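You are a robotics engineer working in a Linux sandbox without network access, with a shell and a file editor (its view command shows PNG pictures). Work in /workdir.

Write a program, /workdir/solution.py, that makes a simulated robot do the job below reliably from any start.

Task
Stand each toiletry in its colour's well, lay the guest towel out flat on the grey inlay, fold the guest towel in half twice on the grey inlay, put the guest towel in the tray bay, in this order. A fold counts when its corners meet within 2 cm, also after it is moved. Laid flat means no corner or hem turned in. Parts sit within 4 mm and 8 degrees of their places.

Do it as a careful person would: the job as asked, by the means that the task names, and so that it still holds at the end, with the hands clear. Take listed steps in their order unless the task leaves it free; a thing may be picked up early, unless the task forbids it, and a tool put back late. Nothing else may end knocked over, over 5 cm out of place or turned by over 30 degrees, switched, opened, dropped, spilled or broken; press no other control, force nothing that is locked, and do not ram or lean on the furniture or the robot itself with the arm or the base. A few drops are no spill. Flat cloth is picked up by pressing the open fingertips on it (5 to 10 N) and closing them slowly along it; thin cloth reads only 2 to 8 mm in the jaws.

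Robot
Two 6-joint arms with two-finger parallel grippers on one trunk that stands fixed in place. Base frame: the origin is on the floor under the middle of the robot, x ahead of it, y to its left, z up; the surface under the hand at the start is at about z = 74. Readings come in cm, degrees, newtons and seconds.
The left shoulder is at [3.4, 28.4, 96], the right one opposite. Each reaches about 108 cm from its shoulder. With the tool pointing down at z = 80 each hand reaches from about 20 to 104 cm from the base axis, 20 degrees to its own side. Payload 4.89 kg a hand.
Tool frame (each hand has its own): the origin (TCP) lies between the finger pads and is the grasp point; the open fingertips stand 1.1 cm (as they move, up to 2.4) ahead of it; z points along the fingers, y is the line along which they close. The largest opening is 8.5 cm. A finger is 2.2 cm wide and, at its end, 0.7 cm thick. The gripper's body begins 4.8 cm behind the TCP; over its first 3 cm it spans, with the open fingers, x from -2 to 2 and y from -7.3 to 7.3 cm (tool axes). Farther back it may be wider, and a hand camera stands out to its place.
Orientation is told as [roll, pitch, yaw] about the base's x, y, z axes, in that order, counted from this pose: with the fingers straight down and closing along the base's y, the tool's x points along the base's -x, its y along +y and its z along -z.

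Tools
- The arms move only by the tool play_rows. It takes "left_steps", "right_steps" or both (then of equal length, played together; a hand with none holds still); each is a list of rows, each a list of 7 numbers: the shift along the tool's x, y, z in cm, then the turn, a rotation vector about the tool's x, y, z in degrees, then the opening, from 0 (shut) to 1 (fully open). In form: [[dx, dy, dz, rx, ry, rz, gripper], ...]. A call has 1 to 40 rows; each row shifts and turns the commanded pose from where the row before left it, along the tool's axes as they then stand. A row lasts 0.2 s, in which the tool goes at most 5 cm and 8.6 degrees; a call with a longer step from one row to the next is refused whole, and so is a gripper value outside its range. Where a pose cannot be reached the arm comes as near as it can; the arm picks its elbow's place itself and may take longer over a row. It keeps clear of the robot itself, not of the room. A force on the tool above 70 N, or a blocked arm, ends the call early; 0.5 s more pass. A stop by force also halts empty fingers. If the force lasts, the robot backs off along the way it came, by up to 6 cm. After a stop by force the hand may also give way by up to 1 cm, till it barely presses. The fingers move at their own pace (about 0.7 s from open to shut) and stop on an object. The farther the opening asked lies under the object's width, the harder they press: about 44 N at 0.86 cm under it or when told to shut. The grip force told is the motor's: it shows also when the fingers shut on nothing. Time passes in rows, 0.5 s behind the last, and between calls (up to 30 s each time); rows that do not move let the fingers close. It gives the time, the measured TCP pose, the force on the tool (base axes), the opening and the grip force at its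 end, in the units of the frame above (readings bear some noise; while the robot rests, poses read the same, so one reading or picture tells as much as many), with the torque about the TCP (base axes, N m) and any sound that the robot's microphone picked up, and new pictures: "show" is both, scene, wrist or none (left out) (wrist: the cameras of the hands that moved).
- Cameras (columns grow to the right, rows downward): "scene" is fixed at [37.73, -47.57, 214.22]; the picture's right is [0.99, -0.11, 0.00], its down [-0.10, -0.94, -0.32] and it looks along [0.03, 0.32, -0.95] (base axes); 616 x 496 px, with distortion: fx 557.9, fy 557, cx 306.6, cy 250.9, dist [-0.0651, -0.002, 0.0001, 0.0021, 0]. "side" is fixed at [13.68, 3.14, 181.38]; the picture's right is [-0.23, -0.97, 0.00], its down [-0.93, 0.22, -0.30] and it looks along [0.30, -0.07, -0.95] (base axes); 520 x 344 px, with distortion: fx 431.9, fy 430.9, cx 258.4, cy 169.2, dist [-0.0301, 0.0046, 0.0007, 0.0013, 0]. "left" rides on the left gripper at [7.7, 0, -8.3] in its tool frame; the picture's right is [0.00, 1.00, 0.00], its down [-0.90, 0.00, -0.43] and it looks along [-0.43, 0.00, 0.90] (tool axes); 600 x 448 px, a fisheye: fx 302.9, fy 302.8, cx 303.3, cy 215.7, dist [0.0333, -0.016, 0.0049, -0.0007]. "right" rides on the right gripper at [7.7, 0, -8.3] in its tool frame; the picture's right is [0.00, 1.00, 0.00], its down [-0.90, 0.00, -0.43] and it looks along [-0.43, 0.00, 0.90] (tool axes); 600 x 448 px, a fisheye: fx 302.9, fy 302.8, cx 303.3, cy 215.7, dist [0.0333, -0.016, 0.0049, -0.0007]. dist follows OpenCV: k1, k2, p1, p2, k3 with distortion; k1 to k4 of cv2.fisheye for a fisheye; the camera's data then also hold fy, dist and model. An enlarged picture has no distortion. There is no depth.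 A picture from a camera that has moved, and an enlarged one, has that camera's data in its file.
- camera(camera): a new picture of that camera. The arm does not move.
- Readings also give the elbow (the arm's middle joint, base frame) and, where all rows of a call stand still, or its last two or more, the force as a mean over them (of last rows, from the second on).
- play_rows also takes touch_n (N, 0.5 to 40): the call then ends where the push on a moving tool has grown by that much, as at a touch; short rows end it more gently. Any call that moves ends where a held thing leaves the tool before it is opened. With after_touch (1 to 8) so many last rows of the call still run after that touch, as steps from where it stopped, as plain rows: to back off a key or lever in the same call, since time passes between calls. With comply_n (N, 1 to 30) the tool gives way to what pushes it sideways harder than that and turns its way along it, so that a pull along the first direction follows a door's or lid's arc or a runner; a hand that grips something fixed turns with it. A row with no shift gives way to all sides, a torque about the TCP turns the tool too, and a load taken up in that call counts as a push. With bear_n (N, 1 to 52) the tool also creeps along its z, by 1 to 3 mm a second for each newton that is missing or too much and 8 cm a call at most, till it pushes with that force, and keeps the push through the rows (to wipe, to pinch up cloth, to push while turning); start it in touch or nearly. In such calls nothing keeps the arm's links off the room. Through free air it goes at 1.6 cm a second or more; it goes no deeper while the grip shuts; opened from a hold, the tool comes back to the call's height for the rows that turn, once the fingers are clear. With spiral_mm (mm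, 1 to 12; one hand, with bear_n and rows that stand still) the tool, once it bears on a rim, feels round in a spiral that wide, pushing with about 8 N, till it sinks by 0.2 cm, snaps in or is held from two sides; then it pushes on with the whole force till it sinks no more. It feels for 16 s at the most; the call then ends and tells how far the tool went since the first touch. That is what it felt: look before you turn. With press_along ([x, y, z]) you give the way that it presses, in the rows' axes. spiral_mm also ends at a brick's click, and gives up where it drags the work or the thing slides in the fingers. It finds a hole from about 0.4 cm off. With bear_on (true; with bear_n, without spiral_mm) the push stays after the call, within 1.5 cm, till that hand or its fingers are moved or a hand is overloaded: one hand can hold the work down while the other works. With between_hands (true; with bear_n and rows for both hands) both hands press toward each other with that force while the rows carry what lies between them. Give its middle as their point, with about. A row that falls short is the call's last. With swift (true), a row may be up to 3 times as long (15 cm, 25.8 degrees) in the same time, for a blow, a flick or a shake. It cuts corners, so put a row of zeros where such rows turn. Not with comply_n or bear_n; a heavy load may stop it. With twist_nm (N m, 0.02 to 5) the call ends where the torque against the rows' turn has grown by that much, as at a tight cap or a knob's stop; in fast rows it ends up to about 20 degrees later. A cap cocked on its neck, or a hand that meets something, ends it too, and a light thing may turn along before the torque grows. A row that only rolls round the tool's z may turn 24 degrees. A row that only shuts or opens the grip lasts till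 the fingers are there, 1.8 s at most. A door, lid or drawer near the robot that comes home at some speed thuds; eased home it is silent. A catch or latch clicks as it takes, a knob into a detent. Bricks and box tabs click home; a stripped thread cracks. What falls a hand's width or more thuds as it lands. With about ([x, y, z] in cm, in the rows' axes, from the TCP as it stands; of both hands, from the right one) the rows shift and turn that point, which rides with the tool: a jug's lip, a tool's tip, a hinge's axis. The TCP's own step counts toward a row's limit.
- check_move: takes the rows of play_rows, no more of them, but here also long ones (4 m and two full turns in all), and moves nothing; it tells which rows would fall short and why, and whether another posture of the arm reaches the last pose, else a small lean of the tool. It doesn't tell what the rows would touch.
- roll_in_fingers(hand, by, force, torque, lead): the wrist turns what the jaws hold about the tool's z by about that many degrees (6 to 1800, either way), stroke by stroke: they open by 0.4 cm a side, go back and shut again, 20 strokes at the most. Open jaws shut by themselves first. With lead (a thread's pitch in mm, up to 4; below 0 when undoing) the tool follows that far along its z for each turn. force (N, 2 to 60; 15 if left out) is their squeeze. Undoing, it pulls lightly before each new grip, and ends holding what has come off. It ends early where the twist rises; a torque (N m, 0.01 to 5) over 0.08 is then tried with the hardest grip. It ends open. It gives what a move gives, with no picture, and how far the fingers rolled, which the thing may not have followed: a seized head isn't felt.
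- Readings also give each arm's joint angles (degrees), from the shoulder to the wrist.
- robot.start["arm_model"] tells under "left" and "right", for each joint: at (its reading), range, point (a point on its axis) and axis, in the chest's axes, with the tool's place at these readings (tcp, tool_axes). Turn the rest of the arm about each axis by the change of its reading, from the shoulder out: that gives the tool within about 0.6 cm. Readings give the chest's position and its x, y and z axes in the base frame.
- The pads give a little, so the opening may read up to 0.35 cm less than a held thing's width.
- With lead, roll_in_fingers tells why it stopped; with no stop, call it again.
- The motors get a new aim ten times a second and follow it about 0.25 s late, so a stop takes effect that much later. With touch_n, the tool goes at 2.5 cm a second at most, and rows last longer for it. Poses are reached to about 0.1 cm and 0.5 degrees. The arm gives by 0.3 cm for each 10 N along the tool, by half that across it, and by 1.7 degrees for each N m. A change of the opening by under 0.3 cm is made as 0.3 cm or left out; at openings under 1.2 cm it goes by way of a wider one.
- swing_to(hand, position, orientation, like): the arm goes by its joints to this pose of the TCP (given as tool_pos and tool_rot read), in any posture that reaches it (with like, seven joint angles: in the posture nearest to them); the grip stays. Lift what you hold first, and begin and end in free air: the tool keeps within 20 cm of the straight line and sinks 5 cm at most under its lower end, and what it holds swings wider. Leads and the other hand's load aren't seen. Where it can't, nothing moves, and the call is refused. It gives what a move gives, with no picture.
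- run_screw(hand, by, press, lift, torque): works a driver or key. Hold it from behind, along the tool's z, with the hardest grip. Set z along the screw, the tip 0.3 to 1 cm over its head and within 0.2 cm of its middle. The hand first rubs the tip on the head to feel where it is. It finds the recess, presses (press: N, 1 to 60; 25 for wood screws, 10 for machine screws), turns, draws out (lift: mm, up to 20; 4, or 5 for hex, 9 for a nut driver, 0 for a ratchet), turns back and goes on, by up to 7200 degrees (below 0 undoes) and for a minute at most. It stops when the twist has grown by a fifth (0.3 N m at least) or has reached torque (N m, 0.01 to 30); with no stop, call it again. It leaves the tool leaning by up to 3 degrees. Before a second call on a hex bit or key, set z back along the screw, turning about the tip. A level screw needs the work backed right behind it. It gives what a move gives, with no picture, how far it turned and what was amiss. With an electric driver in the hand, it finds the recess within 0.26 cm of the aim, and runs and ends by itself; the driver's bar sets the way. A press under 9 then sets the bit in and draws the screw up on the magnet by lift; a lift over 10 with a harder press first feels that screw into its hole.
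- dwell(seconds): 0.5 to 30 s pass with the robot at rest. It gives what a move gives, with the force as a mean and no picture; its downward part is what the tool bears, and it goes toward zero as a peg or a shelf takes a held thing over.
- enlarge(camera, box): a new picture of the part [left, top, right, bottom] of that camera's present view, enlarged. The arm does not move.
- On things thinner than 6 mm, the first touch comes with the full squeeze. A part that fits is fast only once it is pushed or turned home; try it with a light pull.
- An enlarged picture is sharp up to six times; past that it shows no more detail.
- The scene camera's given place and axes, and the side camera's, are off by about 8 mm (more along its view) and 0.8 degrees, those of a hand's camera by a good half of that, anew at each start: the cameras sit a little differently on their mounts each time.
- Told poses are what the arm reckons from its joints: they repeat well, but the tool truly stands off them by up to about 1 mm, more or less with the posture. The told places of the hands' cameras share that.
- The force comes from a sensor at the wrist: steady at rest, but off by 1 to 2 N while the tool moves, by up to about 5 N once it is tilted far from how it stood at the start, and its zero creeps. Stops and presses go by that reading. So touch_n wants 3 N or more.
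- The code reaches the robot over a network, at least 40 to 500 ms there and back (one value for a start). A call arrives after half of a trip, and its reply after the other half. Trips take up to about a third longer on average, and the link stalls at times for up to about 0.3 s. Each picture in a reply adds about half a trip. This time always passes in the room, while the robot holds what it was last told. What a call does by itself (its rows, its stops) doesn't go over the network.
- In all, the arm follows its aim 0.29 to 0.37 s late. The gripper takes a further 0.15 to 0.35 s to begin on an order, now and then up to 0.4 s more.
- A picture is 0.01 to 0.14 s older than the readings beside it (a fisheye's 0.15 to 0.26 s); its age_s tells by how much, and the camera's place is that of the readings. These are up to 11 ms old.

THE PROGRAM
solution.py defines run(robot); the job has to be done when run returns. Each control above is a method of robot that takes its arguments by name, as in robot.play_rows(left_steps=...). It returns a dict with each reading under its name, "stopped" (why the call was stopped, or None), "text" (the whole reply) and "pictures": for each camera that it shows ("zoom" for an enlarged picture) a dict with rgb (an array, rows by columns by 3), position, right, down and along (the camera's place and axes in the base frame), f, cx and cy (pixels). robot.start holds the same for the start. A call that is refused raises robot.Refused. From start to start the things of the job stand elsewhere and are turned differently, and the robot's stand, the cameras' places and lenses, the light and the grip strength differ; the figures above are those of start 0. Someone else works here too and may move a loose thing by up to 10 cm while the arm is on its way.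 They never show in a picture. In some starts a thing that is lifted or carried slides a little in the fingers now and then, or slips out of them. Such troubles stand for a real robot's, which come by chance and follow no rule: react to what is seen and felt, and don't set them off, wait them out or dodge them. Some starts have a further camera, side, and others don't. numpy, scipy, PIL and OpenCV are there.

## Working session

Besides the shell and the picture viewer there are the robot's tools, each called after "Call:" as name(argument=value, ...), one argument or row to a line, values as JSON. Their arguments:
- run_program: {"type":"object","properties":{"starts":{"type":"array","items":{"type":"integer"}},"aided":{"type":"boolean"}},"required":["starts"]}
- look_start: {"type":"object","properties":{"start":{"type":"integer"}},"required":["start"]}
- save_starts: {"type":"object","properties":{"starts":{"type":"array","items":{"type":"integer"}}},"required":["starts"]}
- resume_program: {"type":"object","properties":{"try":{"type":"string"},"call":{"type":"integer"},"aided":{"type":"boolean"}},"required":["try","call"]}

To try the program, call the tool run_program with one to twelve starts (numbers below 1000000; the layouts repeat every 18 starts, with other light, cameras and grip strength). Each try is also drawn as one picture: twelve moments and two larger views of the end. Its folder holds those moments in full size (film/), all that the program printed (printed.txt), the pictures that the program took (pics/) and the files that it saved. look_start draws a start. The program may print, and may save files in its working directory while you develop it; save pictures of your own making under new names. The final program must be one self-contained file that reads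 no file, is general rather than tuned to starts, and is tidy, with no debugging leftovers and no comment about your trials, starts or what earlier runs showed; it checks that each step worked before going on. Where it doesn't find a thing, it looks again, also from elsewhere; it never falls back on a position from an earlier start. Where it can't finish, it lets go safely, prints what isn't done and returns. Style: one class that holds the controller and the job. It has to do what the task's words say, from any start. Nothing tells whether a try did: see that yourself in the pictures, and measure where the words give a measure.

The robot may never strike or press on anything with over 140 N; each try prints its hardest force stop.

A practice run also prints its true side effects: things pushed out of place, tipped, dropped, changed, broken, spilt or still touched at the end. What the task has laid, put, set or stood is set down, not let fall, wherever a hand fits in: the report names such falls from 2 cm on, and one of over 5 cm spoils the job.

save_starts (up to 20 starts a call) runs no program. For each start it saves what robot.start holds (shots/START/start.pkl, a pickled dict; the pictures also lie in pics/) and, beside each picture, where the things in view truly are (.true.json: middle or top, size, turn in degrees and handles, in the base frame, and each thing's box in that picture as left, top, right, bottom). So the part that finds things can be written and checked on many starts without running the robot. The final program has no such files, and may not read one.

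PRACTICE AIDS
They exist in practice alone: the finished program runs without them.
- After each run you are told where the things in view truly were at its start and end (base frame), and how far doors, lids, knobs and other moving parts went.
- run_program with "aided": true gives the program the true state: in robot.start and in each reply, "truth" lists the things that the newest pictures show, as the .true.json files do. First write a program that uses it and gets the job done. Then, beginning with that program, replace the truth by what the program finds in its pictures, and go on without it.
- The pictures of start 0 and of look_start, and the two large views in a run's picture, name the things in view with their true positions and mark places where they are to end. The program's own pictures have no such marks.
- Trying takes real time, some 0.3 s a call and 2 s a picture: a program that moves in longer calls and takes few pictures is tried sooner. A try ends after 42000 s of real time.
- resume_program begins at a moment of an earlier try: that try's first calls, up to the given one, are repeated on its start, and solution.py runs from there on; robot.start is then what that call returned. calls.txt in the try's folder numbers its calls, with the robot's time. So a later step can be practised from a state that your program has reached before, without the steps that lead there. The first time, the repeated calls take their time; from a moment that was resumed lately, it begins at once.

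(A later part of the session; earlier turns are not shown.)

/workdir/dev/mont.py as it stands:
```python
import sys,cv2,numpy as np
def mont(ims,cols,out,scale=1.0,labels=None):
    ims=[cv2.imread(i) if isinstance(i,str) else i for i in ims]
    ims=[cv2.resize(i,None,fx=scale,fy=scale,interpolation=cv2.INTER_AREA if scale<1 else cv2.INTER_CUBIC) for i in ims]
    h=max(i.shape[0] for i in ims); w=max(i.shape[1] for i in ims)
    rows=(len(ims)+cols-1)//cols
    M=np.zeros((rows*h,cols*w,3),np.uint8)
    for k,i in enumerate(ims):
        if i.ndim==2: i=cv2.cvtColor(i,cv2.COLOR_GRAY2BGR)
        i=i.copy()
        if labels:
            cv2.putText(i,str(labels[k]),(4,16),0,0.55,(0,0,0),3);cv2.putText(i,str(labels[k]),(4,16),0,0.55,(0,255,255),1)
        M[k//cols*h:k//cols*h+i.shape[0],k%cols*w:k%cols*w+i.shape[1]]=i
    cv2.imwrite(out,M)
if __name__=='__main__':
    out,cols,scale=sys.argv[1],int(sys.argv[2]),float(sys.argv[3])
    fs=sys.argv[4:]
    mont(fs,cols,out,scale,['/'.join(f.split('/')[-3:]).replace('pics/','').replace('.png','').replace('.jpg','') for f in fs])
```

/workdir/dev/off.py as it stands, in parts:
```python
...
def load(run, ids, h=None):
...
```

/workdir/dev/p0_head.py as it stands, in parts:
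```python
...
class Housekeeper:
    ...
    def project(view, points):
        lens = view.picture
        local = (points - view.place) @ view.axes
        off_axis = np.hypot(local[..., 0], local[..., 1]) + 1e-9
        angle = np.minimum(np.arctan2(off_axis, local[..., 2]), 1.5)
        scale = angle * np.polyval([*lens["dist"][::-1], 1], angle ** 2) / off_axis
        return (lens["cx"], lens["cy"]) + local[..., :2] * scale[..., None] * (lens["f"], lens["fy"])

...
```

```bash
cd /workdir/dev; python3 sm.py 035
```

```text
035_start18 [advance_a_toiletry: stopped in row 16 (left hand): held thing left tool; commanded pose ] 
  #256 V76 F 15.7,14.5,26.8,12.9 out 6.4 in 2.6 open 0.27 | unf:L.43 [lay_out: stopped in row 17 (left hand): held thing left tool; commanded pose is now ] 
  #266 V78 F 0.0,36.0,7.8,36.2 out 11.8 in 0.2 open 0.38 | unf:L.29 tak:R.40 [lay_out: stopped in row 17 (left hand): held thing left tool; commanded pose is now ] 
  #296 V81 F 21.6,48.1,28.0,28.0 out 1.8 in 5.4 open 0.54 | unf:L.79 tak:R.79 [lay_out: towel shows no corner to take] 
  #342 V85 F 22.5,48.1,17.8,31.4 out 1.4 in 4.6 open 0.5 | unf:L.56 tak:R.68 
  #398 V89 T 28.8,44.4,28.8,44.6 out 1.2 in 0.4 open 1.0 z0.5 mid -0.8,-1.4 | 
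  #401 V91 T 28.9,44.3,28.8,44.6 out 1.0 in 0.4 open 1.0 z0.5 mid -0.8,-1.4 | tak:L.36R.32 
  #412 V95 T 30.3,22.3,29.3,21.8 out 0.6 in 0.4 top: -0.5,0.2 -1.0,0.1 | tak:L.85R1.04 
  #425 V100 T 15.0,22.6,15.5,22.2 out 0.4 in 0.8 c2,3,4: -0.6,0.2 -1.7,0.0 -0.2,-0.2 max 1.7 z3.0 | tak:L.92R1.12 
  #436 V102 END c2,3,4: 0.2,0.4 0.7,-1.9 0.4,0.3 max 2.4 z3.8 |
035_start19 [advance_a_toiletry: stopped in row 1 (left hand): held thing left tool; commanded pose i] 
  #237 V74 F 29.1,0.0,29.1,0.0 out 11.7 in 0.2 open 0.26 | unf:L.28 tak:R.28 tak:L.32 
  #291 V78 T 29.3,44.3,29.3,45.0 out 1.0 in 0.8 open 1.0 z0.8 mid -2.1,0.1 | 
  #294 V80 T 29.3,44.2,29.2,44.8 out 1.0 in 0.8 open 1.0 z0.8 mid -2.1,0.1 | tak:L.32R.40 
  #305 V84 T 30.2,21.2,29.3,22.5 out 0.6 in 0.6 top: -0.5,-1.2 -1.1,0.3 | tak:L.80R1.00 
  #318 V89 T 15.3,22.4,14.5,22.9 out 0.4 in 0.4 c2,3,4: -0.5,-1.1 -0.4,0.3 -0.4,-0.4 max 1.4 z2.5 | tak:L1.00R1.00 
  #329 V91 END c2,3,4: 1.1,-1.9 -0.5,-0.9 -0.6,-0.2 max 2.4 z2.8 |
035_start20 [advance_a_toiletry: stopped in row 10 (left hand): held thing left tool; commanded pose ] [advance_a_toiletry: stopped in row 5 (left hand): held thing left tool; commanded pose i] [advance_a_toiletry: stopped in row 6 (right hand): held thing left tool; commanded pose ] 
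  #288 V88 F 27.1,13.7,20.6,10.4 out 4.8 in 0.8 open 0.27 | unf:L.46 tak:R.65 tak:L.42 tak:R.34 
  #386 V94 F 29.0,44.3,28.7,45.0 out 1.4 in 0.8 open 1.0 z1.1 mid -1.6,-0.2 | lay:L.34R.46 
  #405 V96 T 29.4,44.6,28.7,44.7 out 1.0 in 0.4 open 1.0 z1.3 mid -2.1,-1.4 | 
  #408 V98 T 29.4,44.6,28.8,44.8 out 1.0 in 0.4 open 1.0 z1.3 mid -2.1,-1.4 | tak:L.30R.34 
  #419 V102 T 30.4,21.2,29.3,21.1 out 0.2 in 0.4 top: 0.1,0.1 -0.9,0.2 | tak:L.76R.72 
  #432 V107 T 15.1,22.0,15.1,22.0 out 0.4 in 0.8 c2,3,4: 0.1,0.1 -1.6,0.5 0.3,0.0 max 2.0 z3.1 | tak:L1.75R1.22 
  #443 V109 END c2,3,4: -0.9,-3.3 -0.4,-5.2 -0.3,-4.1 max 5.2 z3.6 |
035_start21 [advance_a_toiletry: green toiletry is not where it was] 
  #258 V76 F 24.7,13.5,20.5,10.9 out 4.1 in 0.2 open 0.27 | unf:L.44 tak:R.60 tak:L.44 
  #316 V80 T 29.4,44.2,29.2,45.1 out 1.0 in 0.8 open 1.0 z1.2 mid -1.7,-0.0 | 
  #319 V82 T 29.4,44.1,29.2,45.1 out 1.0 in 0.8 open 1.0 z1.2 mid -1.7,-0.0 | tak:L.48R.85 
  #330 V86 T 29.9,21.0,29.2,21.1 out 0.4 in 0.6 top: 0.2,0.9 -0.4,-0.5 | tak:L.85R1.04 
  #343 V91 T 14.9,22.3,15.2,22.9 out 0.6 in 0.4 c2,3,4: 0.2,1.1 -0.7,1.1 0.9,1.4 max 1.7 z2.0 | tak:L1.04R1.16 
  #354 V93 END c2,3,4: -0.5,-1.6 -0.4,-1.8 -1.4,0.2 max 2.2 z2.7 |
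035_start22 
  #241 V70 F 16.2,13.6,20.5,18.3 out 7.8 in 1.0 open 0.26 | unf:L.52 [lay_out: stopped in row 19 (left hand): held thing left tool; commanded pose is now ] 
  #251 V72 F 6.4,43.0,7.7,35.4 out 8.2 in 0.3 open 0.37 | unf:L.72 tak:R.88 [lay_out: stopped in row 17 (left hand): held thing left tool; commanded pose is now ] 
  #281 V75 F 23.9,48.3,29.3,21.9 out 1.6 in 5.4 open 0.56 | unf:L.44 tak:R.44 tak:L.44 
  #335 V79 T 29.3,44.3,29.2,44.6 out 0.8 in 0.6 open 1.0 z1.2 mid -1.6,-0.0 | 
  #338 V81 T 29.3,44.3,29.2,44.5 out 0.8 in 0.6 open 1.0 z1.2 mid -1.6,-0.0 | tak:L.40R.44 
  #349 V85 T 31.0,23.2,29.8,22.3 out 0.6 in 0.8 top: -0.5,0.4 -0.8,0.8 | tak:L.80R.76 
  #362 V90 T 14.4,23.1,15.4,23.0 out 0.4 in 1.2 c2,3,4: -0.6,0.5 -0.6,0.0 0.6,-1.2 max 2.1 z2.2 | tak:L1.80R1.08 
  #373 V92 END c2,3,4: -1.6,-1.2 -0.2,-1.8 0.5,-0.3 max 2.3 z2.7 |
035_start23 [advance_a_toiletry: stopped in row 5 (left hand): held thing left tool; commanded pose i] [advance_a_toiletry: green toiletry is not where it was] 
  #278 V83 F 26.6,13.2,20.0,10.1 out 4.8 in 0.4 open 0.26 | unf:L.44 tak:R.73 tak:L.44 
  #332 V87 F 23.4,36.5,29.1,44.2 out 3.8 in 2.2 open 0.85 z0.8 mid -0.8,-1.6 | lay:L.36R.57 
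  #351 V89 T 29.2,44.2,28.9,44.4 out 0.8 in 0.4 open 1.0 z1.1 mid -2.4,-1.3 | 
  #354 V91 T 29.2,44.1,28.9,44.4 out 0.8 in 0.4 open 1.0 z1.1 mid -2.4,-1.3 | tak:L.39R.31 
  #365 V95 T 29.5,22.7,29.3,20.1 out 0.6 in 1.6 top: -0.7,0.1 -0.0,0.0 | tak:L.73R1.12 
  #378 V100 T 14.6,22.1,14.6,22.9 out 0.6 in 0.6 c2,3,4: -0.7,0.3 -1.4,-0.1 -0.8,-2.6 max 2.9 z3.2 | tak:L1.09R1.27 
  #389 V102 END c2,3,4: -0.2,-4.1 0.8,-5.0 2.4,-3.4 max 5.1 z3.8 |
035_start24 [advance_a_toiletry: stopped in row 6 (left hand): held thing left tool; commanded pose i] 
  #259 V76 F 25.2,13.6,20.9,9.8 out 3.8 in 1.0 open 0.26 | unf:L.48 tak:R.48 tak:L.63 
  #309 V80 F 29.5,44.8,29.1,44.8 out 0.7 in 0.6 open 1.0 z1.4 mid -2.7,-2.4 | lay:L.27R.45 
  #328 V82 F 29.3,44.8,28.8,44.7 out 0.8 in 0.6 open 1.0 z1.1 mid -2.5,-2.1 | lay:L.48R.48 
  #349 V84 T 29.5,44.6,29.0,44.6 out 0.6 in 0.4 open 1.0 z1.4 mid -1.6,-1.0 | 
  #352 V86 T 29.2,44.7,29.1,44.6 out 0.6 in 0.4 open 1.0 z1.4 mid -1.6,-1.0 | tak:L.45R.57 
  #363 V90 T 29.8,23.4,29.5,21.2 out 0.6 in 1.8 top: -0.5,0.7 -1.3,2.1 | tak:L.51R1.20 
  #376 V95 T 14.4,22.2,15.0,22.8 out 0.6 in 0.8 c2,3,4: -0.5,0.8 -1.1,0.1 0.5,-2.4 max 3.4 z2.0 | tak:L.96R1.20 
  #387 V97 END c2,3,4: -1.2,-0.7 0.6,-1.7 2.1,0.1 max 3.4 z2.8 |
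035_start25 
  #253 V71 F 18.3,8.4,27.4,14.2 out 7.0 in 2.9 open 0.26 | unf:L.48 tak:R.35 tak:L.48 
  #323 V75 T 29.3,43.7,29.1,44.8 out 1.0 in 0.6 open 1.0 z1.5 mid -1.9,-1.6 | 
  #326 V77 T 29.3,43.6,29.0,44.8 out 1.0 in 0.6 open 1.0 z1.5 mid -1.9,-1.6 | tak:L.48R.44 
  #337 V81 T 30.3,20.5,29.1,21.7 out 0.4 in 0.4 top: 0.2,0.8 -0.2,-1.0 | tak:L.88R.92 
  #350 V86 T 15.2,22.3,15.1,22.1 out 0.4 in 0.6 c2,3,4: 0.2,0.9 -0.9,0.7 1.0,1.3 max 2.0 z1.8 | tak:L.99R1.03 
  #361 V88 END c2,3,4: -1.2,-5.0 -1.3,-5.2 -2.0,-3.6 max 5.4 z2.9 |
035_start26 [advance_a_toiletry: stopped in row 6 (right hand): held thing left tool; commanded pose ] [advance_a_toiletry: stopped in row 10 (left hand): held thing left tool; commanded pose ] [advance_a_toiletry: green toiletry is not where it was] 
  #274 V88 F 27.3,8.6,20.3,10.8 out 7.0 in 0.9 open 0.27 | unf:L.49 tak:R.35 tak:L.35 
  #338 V92 T 28.9,43.9,28.9,44.9 out 1.0 in 0.6 open 1.0 z1.6 mid -1.5,-0.1 | 
  #341 V94 T 29.0,43.9,29.3,44.9 out 0.8 in 0.6 open 1.0 z1.6 mid -1.5,-0.1 | tak:L.35R.43 
  #352 V98 T 30.0,20.9,30.1,21.3 out 0.4 in 0.4 top: -0.9,0.1 -1.3,0.3 | tak:L.72R1.13 
  #365 V103 T 15.0,22.1,15.3,22.6 out 0.4 in 0.4 c2,3,4: -0.8,0.0 -0.8,0.3 0.5,0.3 max 1.3 z2.2 | tak:L1.13R1.48 
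  #376 V105 END c2,3,4: -0.5,-2.9 -0.6,-4.0 -1.3,-2.0 max 4.0 z3.7 |
035_start27 
  #229 V69 F 25.4,14.3,20.7,9.9 out 3.8 in 0.6 open 0.26 | unf:L.40 tak:R.43 tak:L.49 tak:R.88 [lay_out: towel shows no corner to take] 
  #351 V75 F 21.6,44.6,11.4,43.6 out 3.0 in 1.9 open 0.59 | lay:L.49R.40 
  #370 V77 T 28.9,44.6,29.1,44.7 out 1.0 in 0.4 open 0.99 z1.7 mid -2.0,0.4 | 
  #373 V79 T 28.9,44.6,29.0,44.7 out 1.0 in 0.4 open 0.99 z1.7 mid -2.0,0.4 | tak:L.36R.23 
  #384 V83 T 29.9,22.2,29.9,20.4 out 0.6 in 0.4 top: -0.6,-0.4 -1.9,-0.4 | tak:L.49R1.12 
  #397 V88 T 15.6,22.2,14.2,21.7 out 0.4 in 0.4 c2,3,4: -0.5,-0.2 -0.4,-0.7 -0.2,-0.4 max 0.8 z2.0 | tak:L1.80R1.15 
  #408 V90 END c2,3,4: 0.5,-2.1 1.3,-2.0 1.0,-1.7 max 2.4 z2.3 |
```

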